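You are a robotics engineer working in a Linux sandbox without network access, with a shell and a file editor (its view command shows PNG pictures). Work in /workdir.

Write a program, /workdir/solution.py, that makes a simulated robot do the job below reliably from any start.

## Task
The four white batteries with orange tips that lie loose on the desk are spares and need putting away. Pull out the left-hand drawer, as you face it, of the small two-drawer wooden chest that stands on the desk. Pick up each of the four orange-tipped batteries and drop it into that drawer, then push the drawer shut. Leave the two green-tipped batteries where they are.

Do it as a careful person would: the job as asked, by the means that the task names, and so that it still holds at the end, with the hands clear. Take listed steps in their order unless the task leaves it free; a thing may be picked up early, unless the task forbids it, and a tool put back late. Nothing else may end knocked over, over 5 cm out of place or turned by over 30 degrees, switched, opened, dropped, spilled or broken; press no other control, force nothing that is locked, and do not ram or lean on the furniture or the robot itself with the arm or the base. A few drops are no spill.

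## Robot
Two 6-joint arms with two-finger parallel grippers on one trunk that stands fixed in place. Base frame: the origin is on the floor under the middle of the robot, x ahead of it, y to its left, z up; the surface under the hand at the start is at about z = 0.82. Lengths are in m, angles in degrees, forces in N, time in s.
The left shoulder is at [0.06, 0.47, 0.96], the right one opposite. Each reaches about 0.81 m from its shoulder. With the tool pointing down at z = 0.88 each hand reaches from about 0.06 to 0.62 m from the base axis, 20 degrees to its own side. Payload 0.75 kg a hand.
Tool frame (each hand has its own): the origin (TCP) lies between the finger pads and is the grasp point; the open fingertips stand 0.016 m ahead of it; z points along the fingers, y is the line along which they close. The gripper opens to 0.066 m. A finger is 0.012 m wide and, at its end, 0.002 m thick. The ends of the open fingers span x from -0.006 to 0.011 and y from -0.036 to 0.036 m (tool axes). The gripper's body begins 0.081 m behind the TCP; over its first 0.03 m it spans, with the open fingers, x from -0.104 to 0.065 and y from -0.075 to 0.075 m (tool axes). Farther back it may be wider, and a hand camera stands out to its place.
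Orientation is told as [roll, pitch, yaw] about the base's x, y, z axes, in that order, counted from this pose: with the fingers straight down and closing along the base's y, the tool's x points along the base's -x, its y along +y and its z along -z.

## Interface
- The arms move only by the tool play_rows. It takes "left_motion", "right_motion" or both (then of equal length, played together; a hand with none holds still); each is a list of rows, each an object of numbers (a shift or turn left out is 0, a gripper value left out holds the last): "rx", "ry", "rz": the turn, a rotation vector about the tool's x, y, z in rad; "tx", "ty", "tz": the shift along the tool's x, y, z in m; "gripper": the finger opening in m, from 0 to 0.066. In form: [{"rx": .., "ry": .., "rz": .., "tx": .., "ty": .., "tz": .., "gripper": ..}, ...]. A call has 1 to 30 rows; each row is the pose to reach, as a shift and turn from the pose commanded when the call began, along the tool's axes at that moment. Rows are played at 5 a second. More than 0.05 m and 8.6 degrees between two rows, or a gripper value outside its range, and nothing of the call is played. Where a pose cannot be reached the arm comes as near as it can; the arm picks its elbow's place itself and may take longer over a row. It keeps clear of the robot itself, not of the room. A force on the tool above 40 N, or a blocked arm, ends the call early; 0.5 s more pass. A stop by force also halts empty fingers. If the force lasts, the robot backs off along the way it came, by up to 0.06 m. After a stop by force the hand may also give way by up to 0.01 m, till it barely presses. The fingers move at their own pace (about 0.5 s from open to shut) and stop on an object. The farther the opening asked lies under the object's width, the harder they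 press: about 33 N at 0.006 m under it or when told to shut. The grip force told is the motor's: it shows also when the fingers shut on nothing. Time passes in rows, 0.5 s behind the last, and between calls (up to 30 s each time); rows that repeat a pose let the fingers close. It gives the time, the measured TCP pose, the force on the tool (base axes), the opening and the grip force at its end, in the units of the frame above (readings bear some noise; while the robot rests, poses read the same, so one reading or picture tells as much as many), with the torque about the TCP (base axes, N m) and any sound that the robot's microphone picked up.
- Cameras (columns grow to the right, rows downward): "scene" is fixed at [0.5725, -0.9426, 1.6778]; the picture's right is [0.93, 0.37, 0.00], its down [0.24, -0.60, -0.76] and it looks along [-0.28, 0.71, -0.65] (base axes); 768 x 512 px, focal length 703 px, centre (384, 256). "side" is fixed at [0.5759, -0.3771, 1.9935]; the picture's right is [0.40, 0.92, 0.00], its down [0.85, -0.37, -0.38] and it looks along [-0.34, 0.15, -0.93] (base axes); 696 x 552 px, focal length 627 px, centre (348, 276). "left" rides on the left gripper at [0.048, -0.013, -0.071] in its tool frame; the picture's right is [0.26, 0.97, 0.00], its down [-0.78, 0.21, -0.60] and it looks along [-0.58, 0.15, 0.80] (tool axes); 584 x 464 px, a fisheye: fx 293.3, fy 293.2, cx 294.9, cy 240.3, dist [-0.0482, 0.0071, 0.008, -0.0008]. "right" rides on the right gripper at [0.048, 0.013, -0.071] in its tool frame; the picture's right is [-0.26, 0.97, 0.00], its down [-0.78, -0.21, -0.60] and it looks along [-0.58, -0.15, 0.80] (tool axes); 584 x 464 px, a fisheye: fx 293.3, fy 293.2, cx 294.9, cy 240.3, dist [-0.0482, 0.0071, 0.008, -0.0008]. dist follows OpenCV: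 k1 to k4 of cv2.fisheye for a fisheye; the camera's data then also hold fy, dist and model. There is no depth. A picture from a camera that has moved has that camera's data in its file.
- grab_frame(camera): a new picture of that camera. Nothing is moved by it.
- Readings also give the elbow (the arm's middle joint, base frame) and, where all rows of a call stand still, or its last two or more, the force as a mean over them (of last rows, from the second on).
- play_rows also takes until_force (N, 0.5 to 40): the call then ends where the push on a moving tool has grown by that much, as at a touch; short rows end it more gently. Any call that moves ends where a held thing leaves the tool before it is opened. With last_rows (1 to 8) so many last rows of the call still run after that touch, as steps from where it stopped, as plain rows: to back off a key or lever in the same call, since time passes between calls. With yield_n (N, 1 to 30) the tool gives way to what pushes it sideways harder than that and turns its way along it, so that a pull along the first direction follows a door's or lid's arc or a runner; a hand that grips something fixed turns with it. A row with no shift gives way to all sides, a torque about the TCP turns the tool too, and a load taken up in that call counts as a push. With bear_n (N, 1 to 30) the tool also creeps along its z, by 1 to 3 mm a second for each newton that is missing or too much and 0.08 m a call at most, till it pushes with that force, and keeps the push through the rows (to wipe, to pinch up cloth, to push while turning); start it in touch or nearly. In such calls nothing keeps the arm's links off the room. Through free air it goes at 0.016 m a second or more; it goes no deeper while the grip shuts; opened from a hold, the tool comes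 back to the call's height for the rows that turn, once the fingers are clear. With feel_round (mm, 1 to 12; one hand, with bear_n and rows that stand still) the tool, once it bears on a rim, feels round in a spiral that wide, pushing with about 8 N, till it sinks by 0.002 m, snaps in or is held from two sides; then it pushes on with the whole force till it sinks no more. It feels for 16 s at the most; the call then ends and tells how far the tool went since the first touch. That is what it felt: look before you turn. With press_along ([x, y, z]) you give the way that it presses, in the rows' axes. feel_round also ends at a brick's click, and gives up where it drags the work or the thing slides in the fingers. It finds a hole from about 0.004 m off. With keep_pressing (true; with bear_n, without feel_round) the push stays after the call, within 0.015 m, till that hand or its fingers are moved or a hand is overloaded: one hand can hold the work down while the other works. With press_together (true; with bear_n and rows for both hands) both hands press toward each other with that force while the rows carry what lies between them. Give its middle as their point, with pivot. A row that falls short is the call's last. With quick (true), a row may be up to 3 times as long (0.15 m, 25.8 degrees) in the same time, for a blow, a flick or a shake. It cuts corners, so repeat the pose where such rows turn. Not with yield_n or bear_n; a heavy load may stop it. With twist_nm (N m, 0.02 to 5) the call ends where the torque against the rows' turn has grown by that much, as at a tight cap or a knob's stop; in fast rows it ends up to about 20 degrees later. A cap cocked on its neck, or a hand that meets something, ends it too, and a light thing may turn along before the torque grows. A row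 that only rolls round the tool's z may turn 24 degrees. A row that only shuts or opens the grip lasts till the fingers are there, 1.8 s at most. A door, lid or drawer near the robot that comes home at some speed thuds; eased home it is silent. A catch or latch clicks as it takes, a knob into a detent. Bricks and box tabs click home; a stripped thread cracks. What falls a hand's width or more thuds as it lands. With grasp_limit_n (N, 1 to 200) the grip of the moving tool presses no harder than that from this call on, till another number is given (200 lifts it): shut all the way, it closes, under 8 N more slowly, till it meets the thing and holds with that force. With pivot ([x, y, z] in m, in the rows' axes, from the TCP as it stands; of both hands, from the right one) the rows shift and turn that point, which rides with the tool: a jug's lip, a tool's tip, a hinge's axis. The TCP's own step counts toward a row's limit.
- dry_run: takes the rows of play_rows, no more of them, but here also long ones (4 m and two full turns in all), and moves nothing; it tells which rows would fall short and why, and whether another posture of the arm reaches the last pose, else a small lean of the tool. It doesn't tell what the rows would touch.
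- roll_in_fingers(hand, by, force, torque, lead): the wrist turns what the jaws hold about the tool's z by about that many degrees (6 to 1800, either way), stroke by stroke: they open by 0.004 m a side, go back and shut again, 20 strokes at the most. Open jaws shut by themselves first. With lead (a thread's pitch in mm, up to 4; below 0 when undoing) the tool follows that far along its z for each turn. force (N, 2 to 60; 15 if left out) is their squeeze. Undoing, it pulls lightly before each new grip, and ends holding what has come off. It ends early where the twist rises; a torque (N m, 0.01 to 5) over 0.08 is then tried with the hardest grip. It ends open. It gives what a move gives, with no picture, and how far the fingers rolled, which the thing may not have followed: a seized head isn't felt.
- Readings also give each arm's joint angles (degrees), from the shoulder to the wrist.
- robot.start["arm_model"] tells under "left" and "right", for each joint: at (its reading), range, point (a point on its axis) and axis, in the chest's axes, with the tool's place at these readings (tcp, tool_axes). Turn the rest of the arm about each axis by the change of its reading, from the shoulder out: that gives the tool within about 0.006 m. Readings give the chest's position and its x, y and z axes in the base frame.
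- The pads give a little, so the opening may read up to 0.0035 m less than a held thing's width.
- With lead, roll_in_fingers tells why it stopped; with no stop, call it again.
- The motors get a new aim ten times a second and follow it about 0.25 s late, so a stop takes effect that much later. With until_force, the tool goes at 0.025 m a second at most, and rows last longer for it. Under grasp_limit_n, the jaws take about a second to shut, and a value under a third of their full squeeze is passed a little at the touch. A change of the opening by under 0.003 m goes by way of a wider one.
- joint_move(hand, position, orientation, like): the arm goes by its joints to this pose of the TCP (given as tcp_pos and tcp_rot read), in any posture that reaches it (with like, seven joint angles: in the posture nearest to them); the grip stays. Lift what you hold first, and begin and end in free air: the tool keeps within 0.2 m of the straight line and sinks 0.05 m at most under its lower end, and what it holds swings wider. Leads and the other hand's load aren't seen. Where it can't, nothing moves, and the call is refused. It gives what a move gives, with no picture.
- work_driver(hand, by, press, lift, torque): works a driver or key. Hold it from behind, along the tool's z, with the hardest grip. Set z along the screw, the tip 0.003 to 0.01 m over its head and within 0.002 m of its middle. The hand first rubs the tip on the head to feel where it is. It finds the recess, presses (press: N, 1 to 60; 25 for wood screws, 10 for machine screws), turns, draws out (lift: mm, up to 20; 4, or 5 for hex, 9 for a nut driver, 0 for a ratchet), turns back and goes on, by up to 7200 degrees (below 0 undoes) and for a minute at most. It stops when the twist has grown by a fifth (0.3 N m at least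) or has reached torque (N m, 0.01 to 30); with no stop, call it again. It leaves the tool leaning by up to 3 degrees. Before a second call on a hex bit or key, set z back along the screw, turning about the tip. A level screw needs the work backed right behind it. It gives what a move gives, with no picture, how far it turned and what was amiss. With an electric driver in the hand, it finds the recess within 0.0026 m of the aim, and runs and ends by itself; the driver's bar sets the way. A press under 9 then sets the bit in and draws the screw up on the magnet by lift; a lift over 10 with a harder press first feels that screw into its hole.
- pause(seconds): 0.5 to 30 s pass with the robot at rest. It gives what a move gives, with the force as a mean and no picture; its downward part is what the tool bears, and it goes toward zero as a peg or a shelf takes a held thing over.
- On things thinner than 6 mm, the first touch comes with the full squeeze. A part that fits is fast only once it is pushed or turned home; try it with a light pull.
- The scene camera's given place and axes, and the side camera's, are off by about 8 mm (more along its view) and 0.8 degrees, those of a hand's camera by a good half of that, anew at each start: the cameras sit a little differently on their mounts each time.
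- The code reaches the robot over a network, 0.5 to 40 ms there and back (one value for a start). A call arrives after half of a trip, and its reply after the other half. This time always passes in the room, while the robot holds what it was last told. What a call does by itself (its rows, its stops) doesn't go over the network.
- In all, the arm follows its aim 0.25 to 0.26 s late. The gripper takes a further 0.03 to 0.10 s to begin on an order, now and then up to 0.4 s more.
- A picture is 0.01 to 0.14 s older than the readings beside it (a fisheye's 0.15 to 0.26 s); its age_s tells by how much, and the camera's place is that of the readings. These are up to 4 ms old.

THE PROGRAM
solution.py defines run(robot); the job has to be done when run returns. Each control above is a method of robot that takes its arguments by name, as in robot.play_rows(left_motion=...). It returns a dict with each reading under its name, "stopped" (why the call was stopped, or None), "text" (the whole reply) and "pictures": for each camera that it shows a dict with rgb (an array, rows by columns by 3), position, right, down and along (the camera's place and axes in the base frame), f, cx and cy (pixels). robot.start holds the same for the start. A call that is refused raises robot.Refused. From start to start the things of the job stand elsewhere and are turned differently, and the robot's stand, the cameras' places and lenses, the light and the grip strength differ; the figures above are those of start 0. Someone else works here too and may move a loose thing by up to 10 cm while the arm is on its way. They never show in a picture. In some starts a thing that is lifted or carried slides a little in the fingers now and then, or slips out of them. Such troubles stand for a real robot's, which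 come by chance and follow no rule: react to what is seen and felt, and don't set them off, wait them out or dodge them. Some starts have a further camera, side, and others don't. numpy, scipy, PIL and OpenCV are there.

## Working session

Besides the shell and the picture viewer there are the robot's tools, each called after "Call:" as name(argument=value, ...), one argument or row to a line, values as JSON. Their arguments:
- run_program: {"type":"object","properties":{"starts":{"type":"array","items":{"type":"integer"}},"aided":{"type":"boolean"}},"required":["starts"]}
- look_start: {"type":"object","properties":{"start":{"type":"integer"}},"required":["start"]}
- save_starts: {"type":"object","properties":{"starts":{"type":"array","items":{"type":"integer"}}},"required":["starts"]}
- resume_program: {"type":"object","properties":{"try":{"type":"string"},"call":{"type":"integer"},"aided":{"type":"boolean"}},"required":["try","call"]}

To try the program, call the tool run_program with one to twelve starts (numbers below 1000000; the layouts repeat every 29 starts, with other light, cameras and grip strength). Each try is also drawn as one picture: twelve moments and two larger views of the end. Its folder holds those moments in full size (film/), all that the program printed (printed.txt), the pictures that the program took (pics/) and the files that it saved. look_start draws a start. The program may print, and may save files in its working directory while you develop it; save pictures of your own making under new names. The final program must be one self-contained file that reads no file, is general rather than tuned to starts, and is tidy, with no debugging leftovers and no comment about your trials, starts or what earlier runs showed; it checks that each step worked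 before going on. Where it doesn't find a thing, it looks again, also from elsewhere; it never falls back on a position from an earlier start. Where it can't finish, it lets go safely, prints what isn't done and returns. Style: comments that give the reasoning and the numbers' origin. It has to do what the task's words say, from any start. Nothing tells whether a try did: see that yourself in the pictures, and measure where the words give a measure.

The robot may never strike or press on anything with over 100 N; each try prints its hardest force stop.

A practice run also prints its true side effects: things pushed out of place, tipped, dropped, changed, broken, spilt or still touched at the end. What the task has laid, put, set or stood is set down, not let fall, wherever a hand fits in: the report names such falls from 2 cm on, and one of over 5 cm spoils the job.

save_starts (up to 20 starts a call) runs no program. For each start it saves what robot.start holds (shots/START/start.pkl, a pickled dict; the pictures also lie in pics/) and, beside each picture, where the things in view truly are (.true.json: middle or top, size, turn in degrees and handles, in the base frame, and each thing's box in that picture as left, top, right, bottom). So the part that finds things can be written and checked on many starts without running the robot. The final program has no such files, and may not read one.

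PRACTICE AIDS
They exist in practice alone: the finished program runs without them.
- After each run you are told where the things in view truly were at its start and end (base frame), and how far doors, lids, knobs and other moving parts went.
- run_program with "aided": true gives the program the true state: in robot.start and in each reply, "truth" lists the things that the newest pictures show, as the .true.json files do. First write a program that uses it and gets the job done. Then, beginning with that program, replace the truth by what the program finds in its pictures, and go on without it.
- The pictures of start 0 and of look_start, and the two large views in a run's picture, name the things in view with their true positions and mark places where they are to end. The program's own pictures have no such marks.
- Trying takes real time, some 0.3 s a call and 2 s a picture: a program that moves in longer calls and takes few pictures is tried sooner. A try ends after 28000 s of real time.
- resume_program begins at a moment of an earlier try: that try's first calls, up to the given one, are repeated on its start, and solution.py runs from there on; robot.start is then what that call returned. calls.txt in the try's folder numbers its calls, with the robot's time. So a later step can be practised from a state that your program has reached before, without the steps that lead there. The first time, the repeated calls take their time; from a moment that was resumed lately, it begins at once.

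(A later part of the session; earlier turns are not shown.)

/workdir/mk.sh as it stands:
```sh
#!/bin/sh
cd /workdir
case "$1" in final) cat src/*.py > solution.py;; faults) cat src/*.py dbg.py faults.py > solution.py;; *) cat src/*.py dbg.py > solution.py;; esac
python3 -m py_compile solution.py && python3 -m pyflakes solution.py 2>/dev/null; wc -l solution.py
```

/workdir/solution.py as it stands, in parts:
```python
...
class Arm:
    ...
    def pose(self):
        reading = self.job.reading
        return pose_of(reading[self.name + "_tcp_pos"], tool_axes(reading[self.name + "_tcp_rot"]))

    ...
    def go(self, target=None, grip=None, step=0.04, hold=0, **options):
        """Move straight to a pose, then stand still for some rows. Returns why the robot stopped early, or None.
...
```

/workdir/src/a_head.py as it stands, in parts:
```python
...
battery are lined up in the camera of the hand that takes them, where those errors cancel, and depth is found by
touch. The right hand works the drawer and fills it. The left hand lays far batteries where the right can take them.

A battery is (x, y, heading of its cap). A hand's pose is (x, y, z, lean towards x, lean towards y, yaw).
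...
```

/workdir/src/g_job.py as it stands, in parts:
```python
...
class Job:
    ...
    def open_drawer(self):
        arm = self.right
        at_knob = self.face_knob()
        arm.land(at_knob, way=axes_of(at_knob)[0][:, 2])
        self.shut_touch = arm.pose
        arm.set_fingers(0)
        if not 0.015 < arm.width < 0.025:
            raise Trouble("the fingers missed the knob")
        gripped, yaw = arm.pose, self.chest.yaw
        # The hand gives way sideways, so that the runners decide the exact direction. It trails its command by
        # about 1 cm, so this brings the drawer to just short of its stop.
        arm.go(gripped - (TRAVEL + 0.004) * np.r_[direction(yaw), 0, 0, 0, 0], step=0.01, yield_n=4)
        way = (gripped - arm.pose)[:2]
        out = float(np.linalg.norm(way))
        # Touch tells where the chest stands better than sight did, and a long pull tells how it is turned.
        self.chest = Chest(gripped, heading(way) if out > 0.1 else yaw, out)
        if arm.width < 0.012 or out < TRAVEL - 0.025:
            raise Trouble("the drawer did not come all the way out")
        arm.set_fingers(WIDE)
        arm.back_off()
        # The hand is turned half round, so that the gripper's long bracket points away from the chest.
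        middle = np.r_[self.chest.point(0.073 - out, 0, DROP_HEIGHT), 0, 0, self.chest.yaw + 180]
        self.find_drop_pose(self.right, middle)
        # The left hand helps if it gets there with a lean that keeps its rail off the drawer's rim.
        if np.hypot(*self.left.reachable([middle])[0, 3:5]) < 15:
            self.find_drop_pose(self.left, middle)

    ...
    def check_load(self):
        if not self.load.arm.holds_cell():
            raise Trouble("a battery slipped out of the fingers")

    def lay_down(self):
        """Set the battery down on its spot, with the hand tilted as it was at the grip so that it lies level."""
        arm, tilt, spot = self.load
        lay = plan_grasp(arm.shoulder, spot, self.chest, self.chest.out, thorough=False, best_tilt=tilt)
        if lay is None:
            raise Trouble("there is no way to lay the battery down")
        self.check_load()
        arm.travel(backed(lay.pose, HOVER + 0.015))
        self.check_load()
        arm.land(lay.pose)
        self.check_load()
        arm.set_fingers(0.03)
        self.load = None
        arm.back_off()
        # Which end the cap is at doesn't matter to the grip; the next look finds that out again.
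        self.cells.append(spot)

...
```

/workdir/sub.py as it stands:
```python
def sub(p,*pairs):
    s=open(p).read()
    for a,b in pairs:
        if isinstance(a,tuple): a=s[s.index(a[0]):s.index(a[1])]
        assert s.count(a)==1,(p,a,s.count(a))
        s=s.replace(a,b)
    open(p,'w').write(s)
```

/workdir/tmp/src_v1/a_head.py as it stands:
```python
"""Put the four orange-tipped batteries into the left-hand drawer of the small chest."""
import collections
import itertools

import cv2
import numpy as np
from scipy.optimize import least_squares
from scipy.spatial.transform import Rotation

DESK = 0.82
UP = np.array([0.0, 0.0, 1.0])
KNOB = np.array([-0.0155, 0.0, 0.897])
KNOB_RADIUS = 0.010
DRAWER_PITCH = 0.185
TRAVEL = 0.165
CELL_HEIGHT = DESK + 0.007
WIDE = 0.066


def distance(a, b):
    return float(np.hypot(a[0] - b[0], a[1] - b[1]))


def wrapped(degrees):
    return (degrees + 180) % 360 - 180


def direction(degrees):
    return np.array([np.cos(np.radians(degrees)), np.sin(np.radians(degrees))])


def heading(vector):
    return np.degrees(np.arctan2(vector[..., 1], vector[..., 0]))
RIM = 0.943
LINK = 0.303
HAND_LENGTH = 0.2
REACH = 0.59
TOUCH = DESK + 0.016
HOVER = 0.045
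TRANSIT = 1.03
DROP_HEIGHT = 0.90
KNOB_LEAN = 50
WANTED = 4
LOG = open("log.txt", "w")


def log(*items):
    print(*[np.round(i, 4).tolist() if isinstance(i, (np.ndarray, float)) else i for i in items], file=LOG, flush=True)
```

```bash
cd /workdir; cat src/b_camera.py src/c_chest.py src/d_cells.py
```

```text
def tool_axes(roll_pitch_yaw):
    return Rotation.from_euler("xyz", roll_pitch_yaw, degrees=True).as_matrix() @ np.diag([-1.0, 1.0, -1.0])


def finger_points(width, side):
    """Outline of one finger in tool axes: a wedge that widens from its tip to the rail."""
    points = []
    for z in np.linspace(0.016, -0.072, 10):
        half = np.interp(-z, [-0.016, 0.040, 0.072], [0.006, 0.022, 0.022])
        thick = np.interp(-z, [-0.016, 0.035], [0.002, 0.027])
        points += [(x + 0.003, side * (width / 2 + y), z) for x in (-half, half) for y in (0, thick)]
    return np.array(points)


class View:
    """A picture with its camera's place. Colours are kept as logarithms, so that shade and colour cast only add."""

    def __init__(self, picture):
        self.lens = {key: picture.get(key) for key in ("f", "fy", "cx", "cy", "dist")}
        self.fisheye = picture.get("model") == "fisheye"
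        self.place = np.array(picture["position"], float)
        self.axes = np.array([picture["right"], picture["down"], picture["along"]], float).T
        self.rgb = np.asarray(picture["rgb"], np.float32)
        self.valid = np.ones(self.rgb.shape[:2], np.uint8)
        if self.fisheye:
            rows, columns = np.indices(self.valid.shape)
            self.valid[np.hypot(columns - self.lens["cx"], rows - self.lens["cy"]) > 300] = 0

    def hide(self, points):
        outline = cv2.convexHull(np.clip(self.pixels(points), -2000, 2000).astype(np.int32))
        cv2.fillConvexPoly(self.valid, outline, 0)

    def logs(self, blur, wipe=0):
        rgb = cv2.morphologyEx(self.rgb, cv2.MORPH_CLOSE, np.ones((2 * wipe + 1,) * 2, np.uint8))
        return np.log(cv2.GaussianBlur(rgb, (0, 0), blur) + 4)

    def lens_map(self, q):
        """Pixels of points given in the camera's own axes."""
        lens = self.lens
        if self.fisheye:
            r = np.hypot(q[..., 0], q[..., 1]) + 1e-12
            angle = np.arctan2(r, q[..., 2])
            scale = angle * np.polyval([*lens["dist"][::-1], 1], angle**2) / r
        else:
            scale = 1 / np.maximum(q[..., 2], 1e-3)
        return q[..., :2] * scale[..., None] * [lens["f"], lens["fy"] or lens["f"]] + [lens["cx"] - 0.5, lens["cy"] - 0.5]

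    def pixels(self, points):
        return self.lens_map((np.asarray(points) - self.place) @ self.axes)

    def ray(self, pixel):
        """Unit direction, in the base frame, in which a pixel looks."""
        lens = self.lens
        q = (np.asarray(pixel) + 0.5 - [lens["cx"], lens["cy"]]) / [lens["f"], lens["fy"] or lens["f"]]
        r = np.hypot(*q) + 1e-12
        angle = r if self.fisheye else np.arctan(r)
        for _ in range(8 if self.fisheye else 0):
            angle = r / np.polyval([*lens["dist"][::-1], 1], angle**2)
        return self.axes @ np.r_[q / r * np.sin(angle), np.cos(angle)]


def sample(image, pixels):
    """Image values at fractional pixels (any array of column, row pairs); 0 outside the image."""
    grid = np.asarray(pixels, np.float32)
    flat = grid.reshape(-1, grid.shape[-2], 2)
    values = cv2.remap(image, flat[..., 0], flat[..., 1], cv2.INTER_LINEAR)
    return values.reshape(grid.shape[:-1] + image.shape[2:])


def edge_strength(view):
    logs = view.logs(1.2)
    slope = np.hypot(cv2.Sobel(logs, -1, 1, 0), cv2.Sobel(logs, -1, 0, 1))
    return np.tanh(np.linalg.norm(slope, axis=2))


def mount_error(view, edges, tcp, axes):
    """How far a hand camera sits from its stated place (tool axes), from where it sees the wide-open fingers."""
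    corners = np.array([[0.0165, 0.049, -0.020], [0.009, 0.0325, 0.016], [-0.0017, 0.033, 0.016], [-0.013, 0.033, -0.040]])
    outline = np.vstack([np.linspace(a, b, n) for a, b, n in zip(corners, corners[1:], (12, 5, 14))])
    outline = np.vstack([outline, outline * [1, -1, 1]])
    error = np.zeros(3)
    for step in (0.0015, 0.0003):
        trials = error + step * np.array(list(itertools.product(range(-9, 10), repeat=3)))
        error = trials[sample(edges, view.pixels(tcp + (outline - trials[:, None]) @ axes.T)).mean(axis=1).argmax()]
    return error


class Plan:
    """A view redrawn from straight above, true for things at one height. Columns run along x and rows along y."""

    STEP = 0.002

    def __init__(self, view, middle, radius, height):
        steps = np.arange(-radius, radius, self.STEP)
        self.corner = np.asarray(middle[:2]) - radius
        x, y = np.meshgrid(middle[0] + steps, middle[1] + steps)
        self.points = np.stack([x, y, np.full_like(x, height)], axis=-1)
        pixels = view.pixels(self.points)
        rays = self.points - view.place
        # Beyond 70 degrees from the vertical, a small tilt of the camera misplaces things too much.
        steep = -rays[..., 2] > 0.34 * np.linalg.norm(rays, axis=2)
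        self.valid = (sample(view.valid, pixels) * steep).astype(np.uint8)
        pixels_per_step = self.STEP * view.lens["f"] / np.linalg.norm(np.r_[middle[:2], height] - view.place)
        # Dark lines finer than a step are wiped out first, so that print doesn't make white look grey.
        self.logs = sample(view.logs(max(0.5, 0.4 * pixels_per_step), wipe=int(pixels_per_step / 2 + 0.25)), pixels)

    def at(self, image, xy):
        return sample(image, (xy - self.corner) / self.STEP)


def brass_spots(view):
    """Round spots that are yellower than all round them, strongest first, as (pixel, radius in pixels)."""
    yellow = yellowness(view.logs(1.2))
    radii = (5, 7, 10, 14, 19, 26)
    scores = []
    for radius in radii:
        ring = np.zeros((4 * radius + 1,) * 2, np.uint8)
        cv2.circle(ring, (2 * radius,) * 2, int(1.9 * radius), 1)
        around = cv2.dilate(cv2.GaussianBlur(yellow, (0, 0), 0.3 * radius), ring)
        scores.append(cv2.GaussianBlur(yellow, (0, 0), 0.5 * radius) - around)
    best, size = np.max(scores, axis=0) * view.valid, np.argmax(scores, axis=0)
    spots = []
    while best.max() > 0.1 and len(spots) < 10:
        row, column = np.unravel_index(best.argmax(), best.shape)
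        radius = radii[size[row, column]]
        window = cv2.circle(np.zeros_like(view.valid), (int(column), int(row)), int(1.9 * radius), 1, -1) > 0
        level = yellow[row, column] - 0.6 * (yellow[row, column] - np.percentile(yellow[window], 25))
        _, labels = cv2.connectedComponents((window & (yellow > level)).astype(np.uint8))
        rows, columns = np.nonzero(labels == labels[row, column])
        spots.append((np.array([columns.mean(), rows.mean()]), np.sqrt(len(rows) / np.pi)))
        best[window] = 0
    return spots


def gap_pieces():
    """Middles and cross directions of 2 cm pieces of the dark gaps round the two drawer fronts."""
    pieces = []
    for y in (0, -DRAWER_PITCH):
        pieces += [([0, y + s, z], [0, 1, 0]) for s in (-0.085, 0.085) for z in np.linspace(0.848, 0.946, 5)]
        pieces += [([0, y + s, z], [0, 0, 1]) for s in np.linspace(-0.07, 0.07, 6) for z in (0.8335, 0.960)]
    middles, across = np.array(pieces, float).transpose(1, 0, 2)
    return middles - KNOB, across


def fit_front(view, knob, axes, spots):
    """Refine the left knob's place and the chest's axes, as this camera sees them, on the knobs and the gaps.

    Also gives the share of the visible gap pieces that lie where the fit has them.
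    """
    middles, across = gap_pieces()
    along = np.cross(across, [1, 0, 0])
    light = view.logs(0.8).mean(axis=2)
    spot_rays = np.array([view.ray(pixel) for pixel, _ in spots])
    knobs = np.array([[0, 0, 0], [0, -DRAWER_PITCH, 0]])

    def on_plane(rays, depth, knob, axes):
        eye, rays = (view.place - knob) @ axes, rays @ axes
        return eye + rays * ((depth - eye[0]) / np.maximum(rays[:, 0], 1e-3))[:, None]

    for search in (10, 6, 3, 3):
        steps = np.arange(-search - 4, search + 5)
        grid = (middles[:, None, None] + 0.001 * steps[:, None, None] * across[:, None, None]
                + np.linspace(-0.01, 0.01, 11)[:, None] * along[:, None, None])
        pixels = view.pixels(knob + grid @ axes.T)
        seen = sample(view.valid, pixels).min(axis=(1, 2)) > 0
        profile = sample(light, pixels).mean(axis=2)
        depth = np.minimum(profile[:, :-8], profile[:, 8:]) - profile[:, 4:-4]
        shift = 0.001 * (depth.argmax(axis=1) - search)
        found = seen & (depth.max(axis=1) > 0.06)
        gap_rays = (knob + (middles + shift[:, None] * across) @ axes.T - view.place)[found]
        apart = np.linalg.norm(on_plane(spot_rays, 0, knob, axes) - knobs[:, None], axis=2)
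        matched = apart.min(axis=1) < 0.025
        knob_rays = spot_rays[apart.argmin(axis=1)[matched]]

        def misfit(change):
            new = knob + change[:3], Rotation.from_rotvec(change[3:]).as_matrix() @ axes
            gaps = ((on_plane(gap_rays, -KNOB[0], *new) - middles[found]) * across[found]).sum(axis=1)
            heads = (on_plane(knob_rays, 0, *new) - knobs[matched])[:, 1:].ravel()
            return np.r_[gaps / 0.001, heads / 0.001, new[1][:2, 2] / 0.07, change / 0.2]

        change = least_squares(misfit, np.zeros(6), loss="soft_l1", x_scale=0.01).x
        knob, axes = knob + change[:3], Rotation.from_rotvec(change[3:]).as_matrix() @ axes
    share = (found & (abs(shift) < 0.0021)).sum() / max(seen.sum(), 12) if matched[0] else 0
    return knob, axes, share


def chest_in(view):
    """The left knob and the chest's heading, from a view that shows both knobs; None if no pair of spots fits."""
    spots = brass_spots(view)
    fits = []
    for (left, left_size), (right, right_size) in itertools.permutations(spots, 2):
        rays = np.array([view.ray(left), view.ray(right)])
        if rays[:, 2].max() > -0.05:
            continue
        # The knobs are equally high and a known way apart, which tells how far off each of them is.
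        rays /= -rays[:, 2:]
        rays *= DRAWER_PITCH / np.linalg.norm(rays[0] - rays[1])
        side = (rays[0] - rays[1]) / DRAWER_PITCH
        axes = np.array([np.cross(side, UP), side, UP]).T
        ranges = np.linalg.norm(rays, axis=1)
        sizes = np.array([left_size, right_size]) * ranges / view.lens["f"] / KNOB_RADIUS
        # Their height has to come out right, within the arm's 2 cm and 7 degrees of the camera's tilt.
        level = abs(view.place[2] + rays[0, 2] - KNOB[2]) < 0.02 + 0.12 * ranges[0]
        if level and rays[0] @ axes[:, 0] > 0.03 and sizes.min() > 0.55 and sizes.max() < 1.6:
            fits.append(fit_front(view, view.place + rays[0], axes, spots))
    knob, axes, share = max(fits, key=lambda fit: fit[2], default=(None, None, 0))
    return (knob, heading(axes[:, 0])) if share > 0.75 else None


def knob_in(view, places, yaw):
    """The left knob as a view shows it, within 5 cm of the first of the places that has one; else None."""
    spots = brass_spots(view)
    for expected in places:
        reach = np.linalg.norm(expected - view.place)
        seen = [view.place + reach * view.ray(pixel) for pixel, size in spots
                if 0.6 < size * reach / view.lens["f"] / KNOB_RADIUS < 1.5]
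        knob = min(seen, key=lambda place: np.linalg.norm(place - expected), default=None)
        if knob is not None and np.linalg.norm(knob - expected) < 0.05:
            # The gaps round a shut drawer also tell how far off it is. With an open one they don't fit.
            fitted, _, share = fit_front(view, knob, turn_z(yaw), spots)
            return fitted if share > 0.8 else knob
    return None


def rim_in(view, chest):
    """Where a view from above shows the open drawer, as a shift (x, y, z) from where it is thought to be, or None.

    Its box is of pale wood: yellower than the desk to either side, and yellower and lighter than its dark front.
    """
    lengthwise, crosswise = np.linspace(0.035 - chest.out, -0.02, 14), np.linspace(-0.05, 0.05, 14)
    middle = np.array([-chest.out / 2, 0])
    edges = np.array([[(x, 0.0665) for x in lengthwise], [(x, -0.0665) for x in lengthwise],
                      [(0.015 - chest.out, y) for y in crosswise]]) - middle
    inward = np.array([(0, -1), (0, 1), (1, 0)])[:, None] * np.array([0.002, 0.005])[:, None, None, None]
    shifts = 0.002 * np.array(list(itertools.product(range(-18, 19), repeat=2)))
    best = (0.06, None)
    for rise in np.arange(-0.028, 0.021, 0.004):
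        plan = Plan(view, chest.point(*middle), 0.16, RIM + rise)
        wood = plan.logs[..., 0] - 0.75 * plan.logs[..., 2]
        # Cut off below the desk's own level, so that the desk's edge against the dark counts for little.
        inside = np.median(plan.at(wood, chest.point(*middle)[:2] + shifts))
        wood = np.clip(wood, inside - 0.4, inside + 0.1)
        for yaw in range(-9, 10, 3):
            points = np.array([edges + inward, edges - inward]) @ turn_z(chest.yaw + yaw)[:2, :2].T
            xy = points + chest.point(*middle)[:2] + shifts[:, None, None, None, None]
            values, seen = plan.at(wood, xy), plan.at(plan.valid, xy).min(axis=(1, 2))
            steps = (values[:, 0] - values[:, 1]).mean(axis=1) * seen
            steps = steps.sum(axis=2) / np.maximum(seen.sum(axis=2), 4)
            score = np.where(steps.min(axis=1) > 0.04, steps.mean(axis=1), 0)
            if score.max() > best[0]:
                best = (score.max(), np.r_[shifts[score.argmax()], rise])
    return best[1]


def patch(along, across):
    return np.array(list(itertools.product(np.linspace(*along, 4), np.linspace(*across, 4)))) / 1000


# Patches on and round a battery, in mm from its middle, cap first: five stations along it, the desk to either side
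# of each (16 mm out, since a slanted view widens the 14 mm body to over 20 mm), and the desk beyond both ends.
STATIONS = ((15, 23), (4, 10), (-5, 2), (-14, -7), (-23, -16))
PATCHES = np.array([patch(along, across) for across in ((-5, 5), (14, 18), (-18, -14)) for along in STATIONS]
                   + [patch(along, (-5, 5)) for along in ((33, 37), (-37, -33))])


def orangeness(logs):
    return np.minimum(logs[..., 0] - logs[..., 1], logs[..., 1] - logs[..., 2])


def yellowness(logs):
    return (logs[..., 0] + logs[..., 1]) / 2 - logs[..., 2]


def orange_spots(plan):
    """Places of cap-sized orange spots, strongest first."""
    if not plan.valid.any():
        return []
    orange = cv2.GaussianBlur(orangeness(plan.logs - np.median(plan.logs[plan.valid > 0], axis=0)), (0, 0), 1.5)
    spots = cv2.morphologyEx(orange, cv2.MORPH_TOPHAT, np.ones((15, 15), np.uint8)) * plan.valid
    peaks = (spots > 0.1) & (spots == cv2.dilate(spots, np.ones((7, 7), np.uint8)))
    return plan.points[peaks][np.argsort(-spots[peaks]), :2]


def best_match(plan, poses):
    """Of the poses, the one most like a battery; whether it may be an orange-tipped one; and whether it surely is.

    All tests compare patches with the white body, so they hold in shade and under a colour cast. A cap is about 0.4
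    more orange than the body and as bright in red; the body is about 0.9 paler than the desk. The limits are half
    of that or less.
    """
    cos, sin = np.cos(np.radians(poses[:, 2:])), np.sin(np.radians(poses[:, 2:]))
    u, v = PATCHES.reshape(-1, 2).T
    xy = poses[:, None, :2] + np.stack([cos * u - sin * v, sin * u + cos * v], axis=-1)
    colours = plan.at(plan.logs, xy).reshape(len(poses), len(PATCHES), -1, 3).mean(axis=2)
    colours -= colours[:, 1:5].mean(axis=1, keepdims=True)
    # White stands out from wood most in the blue channel. Each side counts up to 1.1 only, or bare desk beside
    # something black would do better than a battery.
    paler = sum(np.minimum(colours[:, 1:5, 2] - colours[:, first:first + 4, 2], 1.1) for first in (6, 11)) / 2
    pick = (paler.mean(axis=1) + paler.min(axis=1) / 2 + orangeness(colours[:, 0])).argmax()
    paler, cap, body, around = paler[pick], colours[pick, 0], colours[pick, 1:5], colours[pick, 5:]
    in_view = plan.at(plan.valid, xy)[pick, :len(STATIONS) * PATCHES.shape[1]].mean() > 0.9
    capped = orangeness(cap) > max(0.22, orangeness(around[[0, 5, 10]]).max() + 0.14)
    likely = in_view and capped and paler.mean() > 0.25
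    # Orange and white are also printed on labels. There the white runs on, or is patchy, or has no wood round it.
    # One side may be white, as two batteries can lie together, and the cap may be in shade.
    slim = paler.min() > 0.25 and min(around[:5, 2].mean(), around[5:10, 2].mean()) < -0.25 and around[11, 2] < -0.25
    even = np.ptp(body[:, 2]) + min(np.ptp(around[:5, 2]), np.ptp(around[5:10, 2])) < 0.65
    shade = around[:, :2].mean(axis=1)
    wood = (yellowness(around) > 0.06) & (yellowness(around) < 0.55) & (shade < -0.25) & (shade > -1.3)
    return poses[pick], likely, likely and -0.7 < cap[0] < 0.4 and slim and even and wood.sum() >= 6


def cells_in(view, middle, radius, strict=True):
    """The orange-tipped batteries that lie on the desk round a place."""
    plan = Plan(view, middle, radius, CELL_HEIGHT)
    headings = np.arange(0, 360, 6)
    to_middle = -0.019 * direction(headings).T
    nudges = np.array(list(itertools.product(range(-3, 4), repeat=3))) * [0.0012, 0.0012, 2]
    cells = []
    for cap in orange_spots(plan)[:60]:
        rough = best_match(plan, np.c_[cap + to_middle, headings])[0]
        cell, likely, sure = best_match(plan, rough + nudges)
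        if (sure if strict else likely) and all(distance(cell, other) > 0.012 for other in cells):
            cells.append(cell)
    return cells


def bare_margin(view, middle, leaving):
    """A plan of the desk round a place, and for each of its points the distance to whatever isn't bare wood.

    The batteries listed as leaving count as gone already.
    """
    plan = Plan(view, middle, 0.3, DESK)
    logs = cv2.GaussianBlur(plan.logs, (0, 0), 1)
    near = (plan.valid > 0) & (np.linalg.norm(plan.points[..., :2] - middle[:2], axis=2) < 0.15)
    logs -= np.median(logs[near], axis=0)
    # Shade makes the wood darker and a little yellower; grey, white, black and coloured things fall outside that.
    yellow, light = yellowness(logs), logs.mean(axis=2)
    bare = (yellow > -0.12) & (yellow < 0.35) & (light > -1.1) & (light < 0.5)
    for cell, along in itertools.product(leaving, (-0.02, -0.01, 0, 0.01, 0.02)):
        bare |= np.linalg.norm(plan.points[..., :2] - cell[:2] - along * direction(cell[2]), axis=2) < 0.022
    return plan, Plan.STEP * cv2.distanceTransform(bare * plan.valid, cv2.DIST_L2, 5)
```

```bash
cd /workdir; cat > e1.py <<'EOF'
from sub import sub
sub('src/g_job.py',
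("""        self.check_load()
        arm.go(drop, until_force=20)
        self.check_load()
        if arm.pose[2] > drop[2] + 0.03:
            del self.drop_poses[arm]
""","""        self.check_load()
        # By feel. Far out, the joints' friction can pass for a touch as it turns round, so only a second one counts.
        for force in (20, 15):
            arm.go(drop, until_force=force)
            self.check_load()
            if arm.pose[2] < drop[2] + 0.03:
                break
        else:
            del self.drop_poses[arm]
"""))
sub('src/a_head.py',
("""touch. The right hand works the drawer and fills it. The left hand lays far batteries where the right can take them.
""","""touch. The right hand works the drawer and fills it. The left hand takes the batteries that are too far for the right
one; unless it reaches the drawer itself, it lays them where the right can take them.
"""))
EOF
python3 e1.py && ./mk.sh && sed -i 's/\[0, 3:5\]) < 15:/[0, 3:5]) < 25:/' solution.py && grep -n "3:5\]) <" solution.py
```

```text
1206 solution.py
794:        if np.hypot(*self.left.reachable([middle])[0, 3:5]) < 25:
```

Call:
run_program(
  starts=[32,34],
)

```text
start 32: the program ran to its end; ended at 482 s after 261 calls; force stops 0; side effects: none; picture: runs/021_start32/film.png
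truly, at the start (base frame, m): battery drawer middle [0.588, -0.073, 0.887], slid to 0.0 (shut 0.0, open 0.165); orange-tipped rechargeable cell middle [0.394, 0.158, 0.827], turned 180.0 degrees; orange-tipped rechargeable cell middle [0.28, 0.185, 0.827], turned -95.0 degrees; orange-tipped rechargeable cell middle [0.34, 0.233, 0.827], turned -50.0 degrees; orange-tipped rechargeable cell middle [0.249, 0.237, 0.827], turned -176.0 degrees; instant print middle [0.525, -0.328, 0.981], turned -86.0 degrees; headphone plug middle [0.5, 0.282, 0.826], turned -90.0 degrees; instant print middle [0.615, -0.33, 0.981], turned -92.0 degrees; microphone head middle [0.686, -0.535, 1.114], turned to 0.0 degrees (shut 0.0, open 45.0); headphone cord middle [0.546, 0.177, 0.823]; instant print middle [0.618, -0.272, 0.981], turned -88.0 degrees; ribbed chrome microphone middle [0.686, -0.536, 1.019], turned -78.0 degrees; green-tipped rechargeable cell middle [0.513, 0.368, 0.827], turned -102.0 degrees; microfibre cloth middle [0.592, -0.092, 0.984], its own corners [[0.484, 0.01, 0.984], [0.489, -0.194, 0.984], [0.695, -0.19, 0.985], [0.69, 0.014, 0.985]], 100% lying open; green-tipped rechargeable cell middle [0.504, 0.408, 0.827], turned -82.0 degrees; input load knob middle [0.639, -0.525, 0.876], turned to 190.0 degrees (shut 0.0, open 270.0)
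truly, at the end (base frame, m): battery drawer middle [0.588, -0.073, 0.887], slid to -0.0 (shut 0.0, open 0.165); orange-tipped rechargeable cell middle [0.528, -0.121, 0.863], turned 84.0 degrees; instant print middle [0.525, -0.328, 0.981], turned -86.0 degrees; orange cassette middle [0.495, 0.51, 0.825], turned -85.0 degrees; green-tipped rechargeable cell middle [0.504, 0.408, 0.827], turned -82.0 degrees; instant print middle [0.615, -0.33, 0.981], turned -92.0 degrees; green-tipped rechargeable cell middle [0.513, 0.368, 0.827], turned -102.0 degrees; microphone head middle [0.686, -0.535, 1.114], turned to 0.0 degrees (shut 0.0, open 45.0); headphone plug middle [0.5, 0.282, 0.826], turned -90.0 degrees; instant print middle [0.618, -0.272, 0.981], turned -88.0 degrees; ribbed chrome microphone middle [0.686, -0.536, 1.019], turned -78.0 degrees; metronome start key middle [0.61, 0.471, 0.847], slid to -0.0 (shut 0.0, open 0.002); tempo knob middle [0.614, 0.434, 0.853], turned to 68.0 degrees (shut 0.0, open 270.0); input load knob middle [0.639, -0.525, 0.876], turned to 190.0 degrees (shut 0.0, open 270.0); adapter drawer middle [0.588, -0.258, 0.887], slid to 0.0 (shut 0.0, open 0.165); bass knob middle [0.639, -0.583, 0.876], turned to 135.0 degrees (shut 0.0, open 270.0)
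truly, parts that move: battery drawer slides from 0 (shut) to 165 (open) mm: 0 at the start, 0 to 164.8 on the way, -0 at the end; microphone head turns from 0 (shut) to 45 (open) degrees: 0 at the start, 0 to 0 on the way, 0 at the end; input load knob turns from 0 (shut) to 270 (open) degrees: 190 at the start, 190 to 190 on the way, 190 at the end; metronome start key slides from 0 (shut) to 2 (open) mm: -0 at the start, -0 to -0 on the way, -0 at the end; tempo knob turns from 0 (shut) to 270 (open) degrees: 68 at the start, 68 to 68 on the way, 68 at the end; adapter drawer slides from 0 (shut) to 165 (open) mm: 0 at the start, 0 to 0 on the way, 0 at the end; microphone slide switch slides from 0 (shut) to 8 (open) mm: -0 at the start, -0 to -0 on the way, -0 at the end; input one button slides from 0 (shut) to 2 (open) mm: -0 at the start, -0 to -0 on the way, -0 at the end
Trouble: the hand did not get down into the drawer
stored 4 t 481.4 calls 261

start 34: the program ran to its end; ended at 518 s after 274 calls; force stops 0; side effects: none; picture: runs/021_start34/film.png
truly, at the start (base frame, m): battery drawer middle [0.588, -0.073, 0.887], slid to 0.0 (shut 0.0, open 0.165); orange-tipped rechargeable cell middle [0.339, 0.283, 0.827], turned -85.0 degrees; orange-tipped rechargeable cell middle [0.418, 0.269, 0.827], turned -96.0 degrees; orange-tipped rechargeable cell middle [0.325, 0.042, 0.827], turned -135.0 degrees; orange-tipped rechargeable cell middle [0.312, 0.138, 0.827], turned -10.0 degrees; input eight button middle [0.645, -0.676, 0.939], slid to -0.0 (shut 0.0, open 0.002); input seven button middle [0.645, -0.657, 0.939], slid to -0.0 (shut 0.0, open 0.002); input nine button middle [0.645, -0.695, 0.939], slid to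 -0.0 (shut 0.0, open 0.002); input six button middle [0.645, -0.638, 0.939], slid to -0.0 (shut 0.0, open 0.002); input ten button middle [0.645, -0.714, 0.939], slid to -0.0 (shut 0.0, open 0.002); input five button middle [0.645, -0.619, 0.939], slid to -0.0 (shut 0.0, open 0.002); input trim knob middle [0.638, -0.746, 0.934], turned to 135.0 degrees (shut 0.0, open 270.0); input four button middle [0.645, -0.6, 0.939], slid to -0.0 (shut 0.0, open 0.002); microphone head middle [0.686, -0.535, 1.114], turned to 0.0 degrees (shut 0.0, open 45.0); input three button middle [0.645, -0.581, 0.939], slid to -0.0 (shut 0.0, open 0.002); dim button middle [0.645, -0.618, 0.921], slid to -0.0 (shut 0.0, open 0.002)
truly, at the end (base frame, m): battery drawer middle [0.588, -0.073, 0.887], slid to -0.0 (shut 0.0, open 0.165); orange-tipped rechargeable cell middle [0.557, -0.082, 0.876], turned -91.0 degrees; instant print middle [0.525, -0.328, 0.981], turned -86.0 degrees; orange cassette middle [0.495, 0.51, 0.825], turned -85.0 degrees; green-tipped rechargeable cell middle [0.504, 0.408, 0.827], turned -82.0 degrees; instant print middle [0.615, -0.33, 0.981], turned -92.0 degrees; green-tipped rechargeable cell middle [0.513, 0.368, 0.827], turned -102.0 degrees; microphone head middle [0.686, -0.535, 1.114], turned to 0.0 degrees (shut 0.0, open 45.0); yellow lead plug middle [0.518, 0.63, 0.826], turned -90.0 degrees; headphone plug middle [0.5, 0.282, 0.826], turned -90.0 degrees; instant print middle [0.618, -0.272, 0.981], turned -88.0 degrees; ribbed chrome microphone middle [0.686, -0.536, 1.019], turned -78.0 degrees; metronome start key middle [0.61, 0.471, 0.847], slid to -0.0 (shut 0.0, open 0.002); tempo knob middle [0.614, 0.434, 0.853], turned to 68.0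 degrees (shut 0.0, open 270.0); input load knob middle [0.639, -0.525, 0.876], turned to 190.0 degrees (shut 0.0, open 270.0); adapter drawer middle [0.588, -0.258, 0.887], slid to 0.0 (shut 0.0, open 0.165)
truly, parts that move: battery drawer slides from 0 (shut) to 165 (open) mm: 0 at the start, 0 to 157.6 on the way, -0 at the end; input eight button slides from 0 (shut) to 2 (open) mm: -0 at the start, -0 to -0 on the way, -0 at the end; input seven button slides from 0 (shut) to 2 (open) mm: -0 at the start, -0 to -0 on the way, -0 at the end; input nine button slides from 0 (shut) to 2 (open) mm: -0 at the start, -0 to -0 on the way, -0 at the end; input six button slides from 0 (shut) to 2 (open) mm: -0 at the start, -0 to -0 on the way, -0 at the end; input ten button slides from 0 (shut) to 2 (open) mm: -0 at the start, -0 to -0 on the way, -0 at the end; input five button slides from 0 (shut) to 2 (open) mm: -0 at the start, -0 to -0 on the way, -0 at the end; input trim knob turns from 0 (shut) to 270 (open) degrees: 135 at the start, 135 to 135 on the way, 135 at the end
Trouble: the hand did not get down into the drawer
stored 4 t 517.9 calls 274
```

```bash
cd /workdir; grep -B9 -A3 TROUBLE runs/021_start32/log.txt | cut -c1-200; echo ------; grep -B9 -A3 TROUBLE runs/021_start34/log.txt | cut -c1-200; cat dbg.py
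```

```text
#43 t=72.5 l [0.275, 0.18, 0.838] [0, 0, 172] err [0, 1, 0] F [2, -1, 1] w 0.0124  
#44 t=73.9 l [0.272, 0.184, 0.885] [-1, 2, 172] err [-3, 5, -12] F [0, 1, -10] w 0.012  
>> drop_in
#45 t=75.4 l [0.272, 0.184, 1.046] [-1, 2, 172] err [1, 0, 0] F [0, 0, -9] w 0.012  
#46 t=77.8 l [0.375, -0.068, 1.062] [16, -28, 172] err [-3, 2, 16] F [-13, 24, -10] w 0.012  
#47 t=79.0 l [0.377, -0.072, 1.052] [16, -28, 179] err [0, -3, 6] F [-2, 3, 3] w 0.012  
#48 t=79.9 l [0.376, -0.071, 0.99] [13, -22, -180] err [-1, -1, 0] F [3, -5, 7] w 0.012  
#49 t=80.8 l [0.376, -0.069, 0.984] [12, -21, -180] err [-2, 1, 84] F [-12, 21, -9] w 0.012 {'until_force': 20} stopped in row 1 (left hand): the force on the tool changed by as much as was asked; the
#50 t=83.5 l [0.377, -0.071, 0.952] [10, -18, -180] err [-1, -1, 52] F [-7, 12, -7] w 0.012 {'until_force': 15} stopped in row 2 (left hand): the force on the tool changed by as much as was asked; the
TROUBLE the hand did not get down into the drawer
>> regroup
#51 t=84.6 l [0.377, -0.071, 0.953] [10, -18, -180] err [0, 0, 0] F [-6, 10, -5] w 0.012  
#52 t=86.0 l [0.368, -0.055, 0.996] [10, -18, -180] err [1, -3, -13] F [15, -27, 5] w 0.012  
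------
#67 t=125.3 l [0.262, 0.154, 0.884] [-1, 2, 82] err [-3, 4, -11] F [0, 0, -9] w 0.0122  
>> drop_in
#68 t=126.8 l [0.262, 0.154, 1.045] [-1, 2, 82] err [0, 0, -1] F [0, -1, -8] w 0.0122  
#69 t=128.9 l [0.389, -0.061, 1.068] [17, -28, 82] err [0, 3, 21] F [3, -3, 7] w 0.0122  
#70 t=135.5 l [0.39, -0.066, 1.042] [17, -27, -142] err [1, -2, -4] F [1, 2, 1] w 0.0119  
#71 t=137.0 l [0.39, -0.066, 1.042] [16, -27, -180] err [0, -2, -4] F [-12, 19, -9] w 0.0119  
#72 t=138.1 l [0.39, -0.064, 0.994] [13, -22, 180] err [1, 0, 4] F [-7, 12, -3] w 0.0119  
#73 t=139.3 l [0.389, -0.063, 0.984] [13, -21, 180] err [-1, 1, 88] F [-9, 16, -8] w 0.0119 {'until_force': 20} stopped in row 1 (left hand): the force on the tool changed by as much as was asked; the
#74 t=140.6 l [0.39, -0.063, 0.982] [13, -20, 180] err [1, 0, 86] F [8, -11, 4] w 0.0119 {'until_force': 15} stopped in row 1 (left hand): the force on the tool changed by as much as was asked; the co
TROUBLE the hand did not get down into the drawer
>> regroup
#75 t=141.7 l [0.39, -0.064, 0.982] [13, -20, 180] err [0, 0, 0] F [-1, 4, -3] w 0.0119  
#76 t=143.1 l [0.378, -0.044, 1.023] [12, -19, 180] err [1, -1, -14] F [0, -1, -8] w 0.0119  


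# ---- debug patch (not part of the final program)
import pickle as _pickle
_LOG = open("log.txt", "w")
_N = [0]
_JOB = []
def _r(i):
    if isinstance(i, (np.ndarray, float, np.floating)): return np.round(i, 3).tolist()
    if isinstance(i, Arm): return i.name
    if isinstance(i, View): return "view"
    if isinstance(i, Chest): return "chest"
    if isinstance(i, (list, tuple)): return [_r(j) for j in i]
    return i
def _log(*items):
    print(*[_r(i) for i in items], file=_LOG, flush=True)
class _Robot:
    def __init__(self, robot):
        self._robot = robot
    def __getattr__(self, name):
        return getattr(self._robot, name)
    def play_rows(self, **k):
        r = self._robot.play_rows(**k)
        _N[0] += 1
        name = "left" if "left_motion" in k else "right"
        pose = pose_of(r[name + "_tcp_pos"], tool_axes(r[name + "_tcp_rot"]))
        err = np.round((pose - _T[0])[:3] * 1000).astype(int).tolist() if _T[0] is not None else ""
        heard = [l for l in r["text"].split("\n") if "heard" in l]
        _log(f"#{_N[0]} t={r['t']:.1f}", name[0], np.round(pose[:3], 3), np.round(pose[3:]).astype(int).tolist(), "err", err, "F", np.round(r[name + "_force"]).astype(int).tolist(), "w", str(r[name + "_width"]),
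             {a: b for a, b in k.items() if "motion" not in a and "along" not in a} or "", (r["stopped"] or "")[:130], *heard)
        return r
    def grab_frame(self, **k):
        _N[0] += 1
        _log(f"#{_N[0]} picture", k["camera"])
        return self._robot.grab_frame(**k)
_T = [None]
_go = Arm.go
def _go2(self, target=None, *a, **k):
    _T[0] = self.pose if target is None else target
    return _go(self, target, *a, **k)
Arm.go = _go2
def _dump(view):
    ch = _JOB and _JOB[0].chest
    _pickle.dump((dict(vars(view), rgb=view.rgb.astype(np.uint8)), vars(ch) if ch else None), open(f"v{_N[0]:03d}.pkl", "wb"))
def _wrap(name, dump=True, show=lambda r: r):
    f = globals()[name]
    def g(*a, **k):
        if dump: _dump(a[0])
        r = f(*a, **k)
        _log("  ", name, "->", show(r))
        return r
    globals()[name] = g
for _n in ("chest_in", "knob_in", "rim_in", "cells_in"): _wrap(_n)
_wrap("bare_margin", show=lambda r: "")
def _method(cls, name, result=False):
    f = getattr(cls, name)
    def g(self, *a, **k):
        if not result: _log(">>", name, *a)
        try:
            r = f(self, *a, **k)
        except Trouble as t:
            if not getattr(t, "told", 0): _log("TROUBLE", t)
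            t.told = 1
            raise
        if result: _log("  ", name, "=", r)
        return r
    setattr(cls, name, g)
for _n in ("find_chest", "open_drawer", "shut_drawer", "survey", "pick", "lay_down", "drop_in", "regroup", "handle_next"): _method(Job, _n)
_method(Job, "free_spot", True)
_drop = Job.drop_in
def _drop2(self):
    arm = self.load.arm
    _drop(self)
    arm.move(grip=WIDE, hold=1)
    _dump(arm.look())
    _log("   DRAWER", self.stored, f"v{_N[0]:03d}.pkl")
Job.drop_in = _drop2
def run(robot):
    job = Job(_Robot(robot))
    _JOB.append(job)
    job.run()
    _log("mounts", job.left.mount, job.right.mount)
    print("stored", job.stored, "t", job.reading["t"], "calls", _N[0])
```

```bash
cd /workdir; cat > e1.py <<'EOF'
from sub import sub
sub('src/g_job.py',
("""        # By feel. Far out, the joints' friction can pass for a touch as it turns round, so only a second one counts.
        for force in (20, 15):
            arm.go(drop, until_force=force)
            self.check_load()
            if arm.pose[2] < drop[2] + 0.03:
                break
        else:
            del self.drop_poses[arm]
""","""        # Slowly and by feel; but where the hand has to lean to reach, the joints' friction alone reads as a touch.
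        feel = dict(until_force=20) if np.hypot(*arm.pose[3:5]) < 5 else {}
        arm.go(drop, step=0.005, **feel)
        self.check_load()
        if arm.pose[2] > drop[2] + 0.03:
            del self.drop_poses[arm]
"""))
EOF
python3 e1.py && ./mk.sh && sed -i 's/\[0, 3:5\]) < 15:/[0, 3:5]) < 25:/' solution.py && grep -n "3:5\]) <" solution.py
```

```text
1204 solution.py
794:        if np.hypot(*self.left.reachable([middle])[0, 3:5]) < 25:
1022:        feel = dict(until_force=20) if np.hypot(*arm.pose[3:5]) < 5 else {}
```

Call:
run_program(
  starts=[32,34],
)

```text
start 32: the program ran to its end; ended at 238 s after 136 calls; force stops 0; side effects: none; picture: runs/022_start32/film.png
truly, at the start (base frame, m): battery drawer middle [0.588, -0.073, 0.887], slid to 0.0 (shut 0.0, open 0.165); orange-tipped rechargeable cell middle [0.394, 0.158, 0.827], turned 180.0 degrees; orange-tipped rechargeable cell middle [0.28, 0.185, 0.827], turned -95.0 degrees; orange-tipped rechargeable cell middle [0.34, 0.233, 0.827], turned -50.0 degrees; orange-tipped rechargeable cell middle [0.249, 0.237, 0.827], turned -176.0 degrees; instant print middle [0.525, -0.328, 0.981], turned -86.0 degrees; headphone plug middle [0.5, 0.282, 0.826], turned -90.0 degrees; instant print middle [0.615, -0.33, 0.981], turned -92.0 degrees; microphone head middle [0.686, -0.535, 1.114], turned to 0.0 degrees (shut 0.0, open 45.0); headphone cord middle [0.546, 0.177, 0.823]; instant print middle [0.618, -0.272, 0.981], turned -88.0 degrees; ribbed chrome microphone middle [0.686, -0.536, 1.019], turned -78.0 degrees; green-tipped rechargeable cell middle [0.513, 0.368, 0.827], turned -102.0 degrees; microfibre cloth middle [0.592, -0.092, 0.984], its own corners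 [[0.484, 0.01, 0.984], [0.489, -0.194, 0.984], [0.695, -0.19, 0.985], [0.69, 0.014, 0.985]], 100% lying open; green-tipped rechargeable cell middle [0.504, 0.408, 0.827], turned -82.0 degrees; input load knob middle [0.639, -0.525, 0.876], turned to 190.0 degrees (shut 0.0, open 270.0)
truly, at the end (base frame, m): battery drawer middle [0.588, -0.073, 0.887], slid to -0.0 (shut 0.0, open 0.165); orange-tipped rechargeable cell middle [0.545, -0.097, 0.863], turned -96.0 degrees; orange-tipped rechargeable cell middle [0.55, -0.066, 0.863], turned -88.0 degrees; orange-tipped rechargeable cell middle [0.55, -0.089, 0.873], turned -95.0 degrees; orange-tipped rechargeable cell middle [0.55, -0.08, 0.863], turned -91.0 degrees; instant print middle [0.525, -0.328, 0.981], turned -86.0 degrees; orange cassette middle [0.495, 0.51, 0.825], turned -85.0 degrees; green-tipped rechargeable cell middle [0.504, 0.408, 0.827], turned -82.0 degrees; green-tipped rechargeable cell middle [0.513, 0.368, 0.827], turned -102.0 degrees; instant print middle [0.615, -0.33, 0.981], turned -92.0 degrees; microphone head middle [0.686, -0.535, 1.114], turned to 0.0 degrees (shut 0.0, open 45.0); microphone slide switch middle [0.671, -0.539, 1.009], slid to -0.0 (shut 0.0, open 0.008); input one button middle [0.645, -0.543, 0.939], slid to -0.0 (shut 0.0, open 0.002); headphone plug middle [0.5, 0.282, 0.826], turned -90.0 degrees; input two button middle [0.645, -0.562, 0.939], slid to -0.0 (shut 0.0, open 0.002); instant print middle [0.618, -0.272, 0.981], turned -88.0 degrees
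truly, parts that move: battery drawer slides from 0 (shut) to 165 (open) mm: 0 at the start, 0 to 165 on the way, -0 at the end; microphone head turns from 0 (shut) to 45 (open) degrees: 0 at the start, 0 to 0 on the way, 0 at the end; input load knob turns from 0 (shut) to 270 (open) degrees: 190 at the start, 190 to 190 on the way, 190 at the end; metronome start key slides from 0 (shut) to 2 (open) mm: -0 at the start, -0 to -0 on the way, -0 at the end; tempo knob turns from 0 (shut) to 270 (open) degrees: 68 at the start, 68 to 68 on the way, 68 at the end; adapter drawer slides from 0 (shut) to 165 (open) mm: 0 at the start, 0 to 0 on the way, 0 at the end; input one button slides from 0 (shut) to 2 (open) mm: -0 at the start, -0 to -0 on the way, -0 at the end; microphone slide switch slides from 0 (shut) to 8 (open) mm: -0 at the start, -0 to -0 on the way, -0 at the end
stored 4 t 237.8 calls 136

start 34: the program ran to its end; ended at 306 s after 176 calls; force stops 4, the hardest at 40 N; side effects: none; picture: runs/022_start34/film.png
truly, at the start (base frame, m): battery drawer middle [0.588, -0.073, 0.887], slid to 0.0 (shut 0.0, open 0.165); orange-tipped rechargeable cell middle [0.339, 0.283, 0.827], turned -85.0 degrees; orange-tipped rechargeable cell middle [0.418, 0.269, 0.827], turned -96.0 degrees; orange-tipped rechargeable cell middle [0.325, 0.042, 0.827], turned -135.0 degrees; orange-tipped rechargeable cell middle [0.312, 0.138, 0.827], turned -10.0 degrees; input eight button middle [0.645, -0.676, 0.939], slid to -0.0 (shut 0.0, open 0.002); input seven button middle [0.645, -0.657, 0.939], slid to -0.0 (shut 0.0, open 0.002); input nine button middle [0.645, -0.695, 0.939], slid to -0.0 (shut 0.0, open 0.002); input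 six button middle [0.645, -0.638, 0.939], slid to -0.0 (shut 0.0, open 0.002); input ten button middle [0.645, -0.714, 0.939], slid to -0.0 (shut 0.0, open 0.002); input five button middle [0.645, -0.619, 0.939], slid to -0.0 (shut 0.0, open 0.002); input trim knob middle [0.638, -0.746, 0.934], turned to 135.0 degrees (shut 0.0, open 270.0); input four button middle [0.645, -0.6, 0.939], slid to -0.0 (shut 0.0, open 0.002); microphone head middle [0.686, -0.535, 1.114], turned to 0.0 degrees (shut 0.0, open 45.0); input three button middle [0.645, -0.581, 0.939], slid to -0.0 (shut 0.0, open 0.002); dim button middle [0.645, -0.618, 0.921], slid to -0.0 (shut 0.0, open 0.002)
truly, at the end (base frame, m): battery drawer middle [0.588, -0.073, 0.887], slid to -0.0 (shut 0.0, open 0.165); orange-tipped rechargeable cell middle [0.553, -0.07, 0.863], turned -86.0 degrees; orange-tipped rechargeable cell middle [0.559, -0.083, 0.869], turned -88.0 degrees; orange-tipped rechargeable cell middle [0.555, -0.095, 0.863], turned -93.0 degrees; orange-tipped rechargeable cell middle [0.558, -0.056, 0.863], turned -89.0 degrees; instant print middle [0.525, -0.328, 0.981], turned -86.0 degrees; orange cassette middle [0.495, 0.51, 0.825], turned -85.0 degrees; green-tipped rechargeable cell middle [0.504, 0.408, 0.827], turned -82.0 degrees; green-tipped rechargeable cell middle [0.513, 0.368, 0.827], turned -102.0 degrees; instant print middle [0.615, -0.33, 0.981], turned -92.0 degrees; yellow lead plug middle [0.518, 0.63, 0.826], turned -90.0 degrees; microphone head middle [0.686, -0.535, 1.114], turned to 0.0 degrees (shut 0.0, open 45.0); microphone slide switch middle [0.671, -0.539, 1.009], slid to -0.0 (shut 0.0, open 0.008); headphone plug middle [0.5, 0.282, 0.826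], turned -90.0 degrees; input one button middle [0.645, -0.543, 0.939], slid to -0.0 (shut 0.0, open 0.002); input two button middle [0.645, -0.562, 0.939], slid to -0.0 (shut 0.0, open 0.002)
truly, parts that move: battery drawer slides from 0 (shut) to 165 (open) mm: 0 at the start, 0 to 165 on the way, -0 at the end; input eight button slides from 0 (shut) to 2 (open) mm: -0 at the start, -0 to -0 on the way, -0 at the end; input seven button slides from 0 (shut) to 2 (open) mm: -0 at the start, -0 to -0 on the way, -0 at the end; input nine button slides from 0 (shut) to 2 (open) mm: -0 at the start, -0 to -0 on the way, -0 at the end; input six button slides from 0 (shut) to 2 (open) mm: -0 at the start, -0 to -0 on the way, -0 at the end; input ten button slides from 0 (shut) to 2 (open) mm: -0 at the start, -0 to -0 on the way, -0 at the end; input five button slides from 0 (shut) to 2 (open) mm: -0 at the start, -0 to -0 on the way, -0 at the end; input trim knob turns from 0 (shut) to 270 (open) degrees: 135 at the start, 135 to 135 on the way, 135 at the end
Trouble: stopped in row 3 (left hand): the force on the tool passed its limit at 40 N (the readings are from after the stop)
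Trouble: stopped in row 3 (left hand): the force on the tool passed its limit at 40 N (the readings are from after the stop)
Trouble: stopped in row 3 (left hand): the force on the tool passed its limit at 40 N (the readings are from after the stop)
Trouble: stopped in row 4 (left hand): the force on the tool passed its limit at 40 N (the readings are from after the stop)
stored 4 t 305.5 calls 176
```

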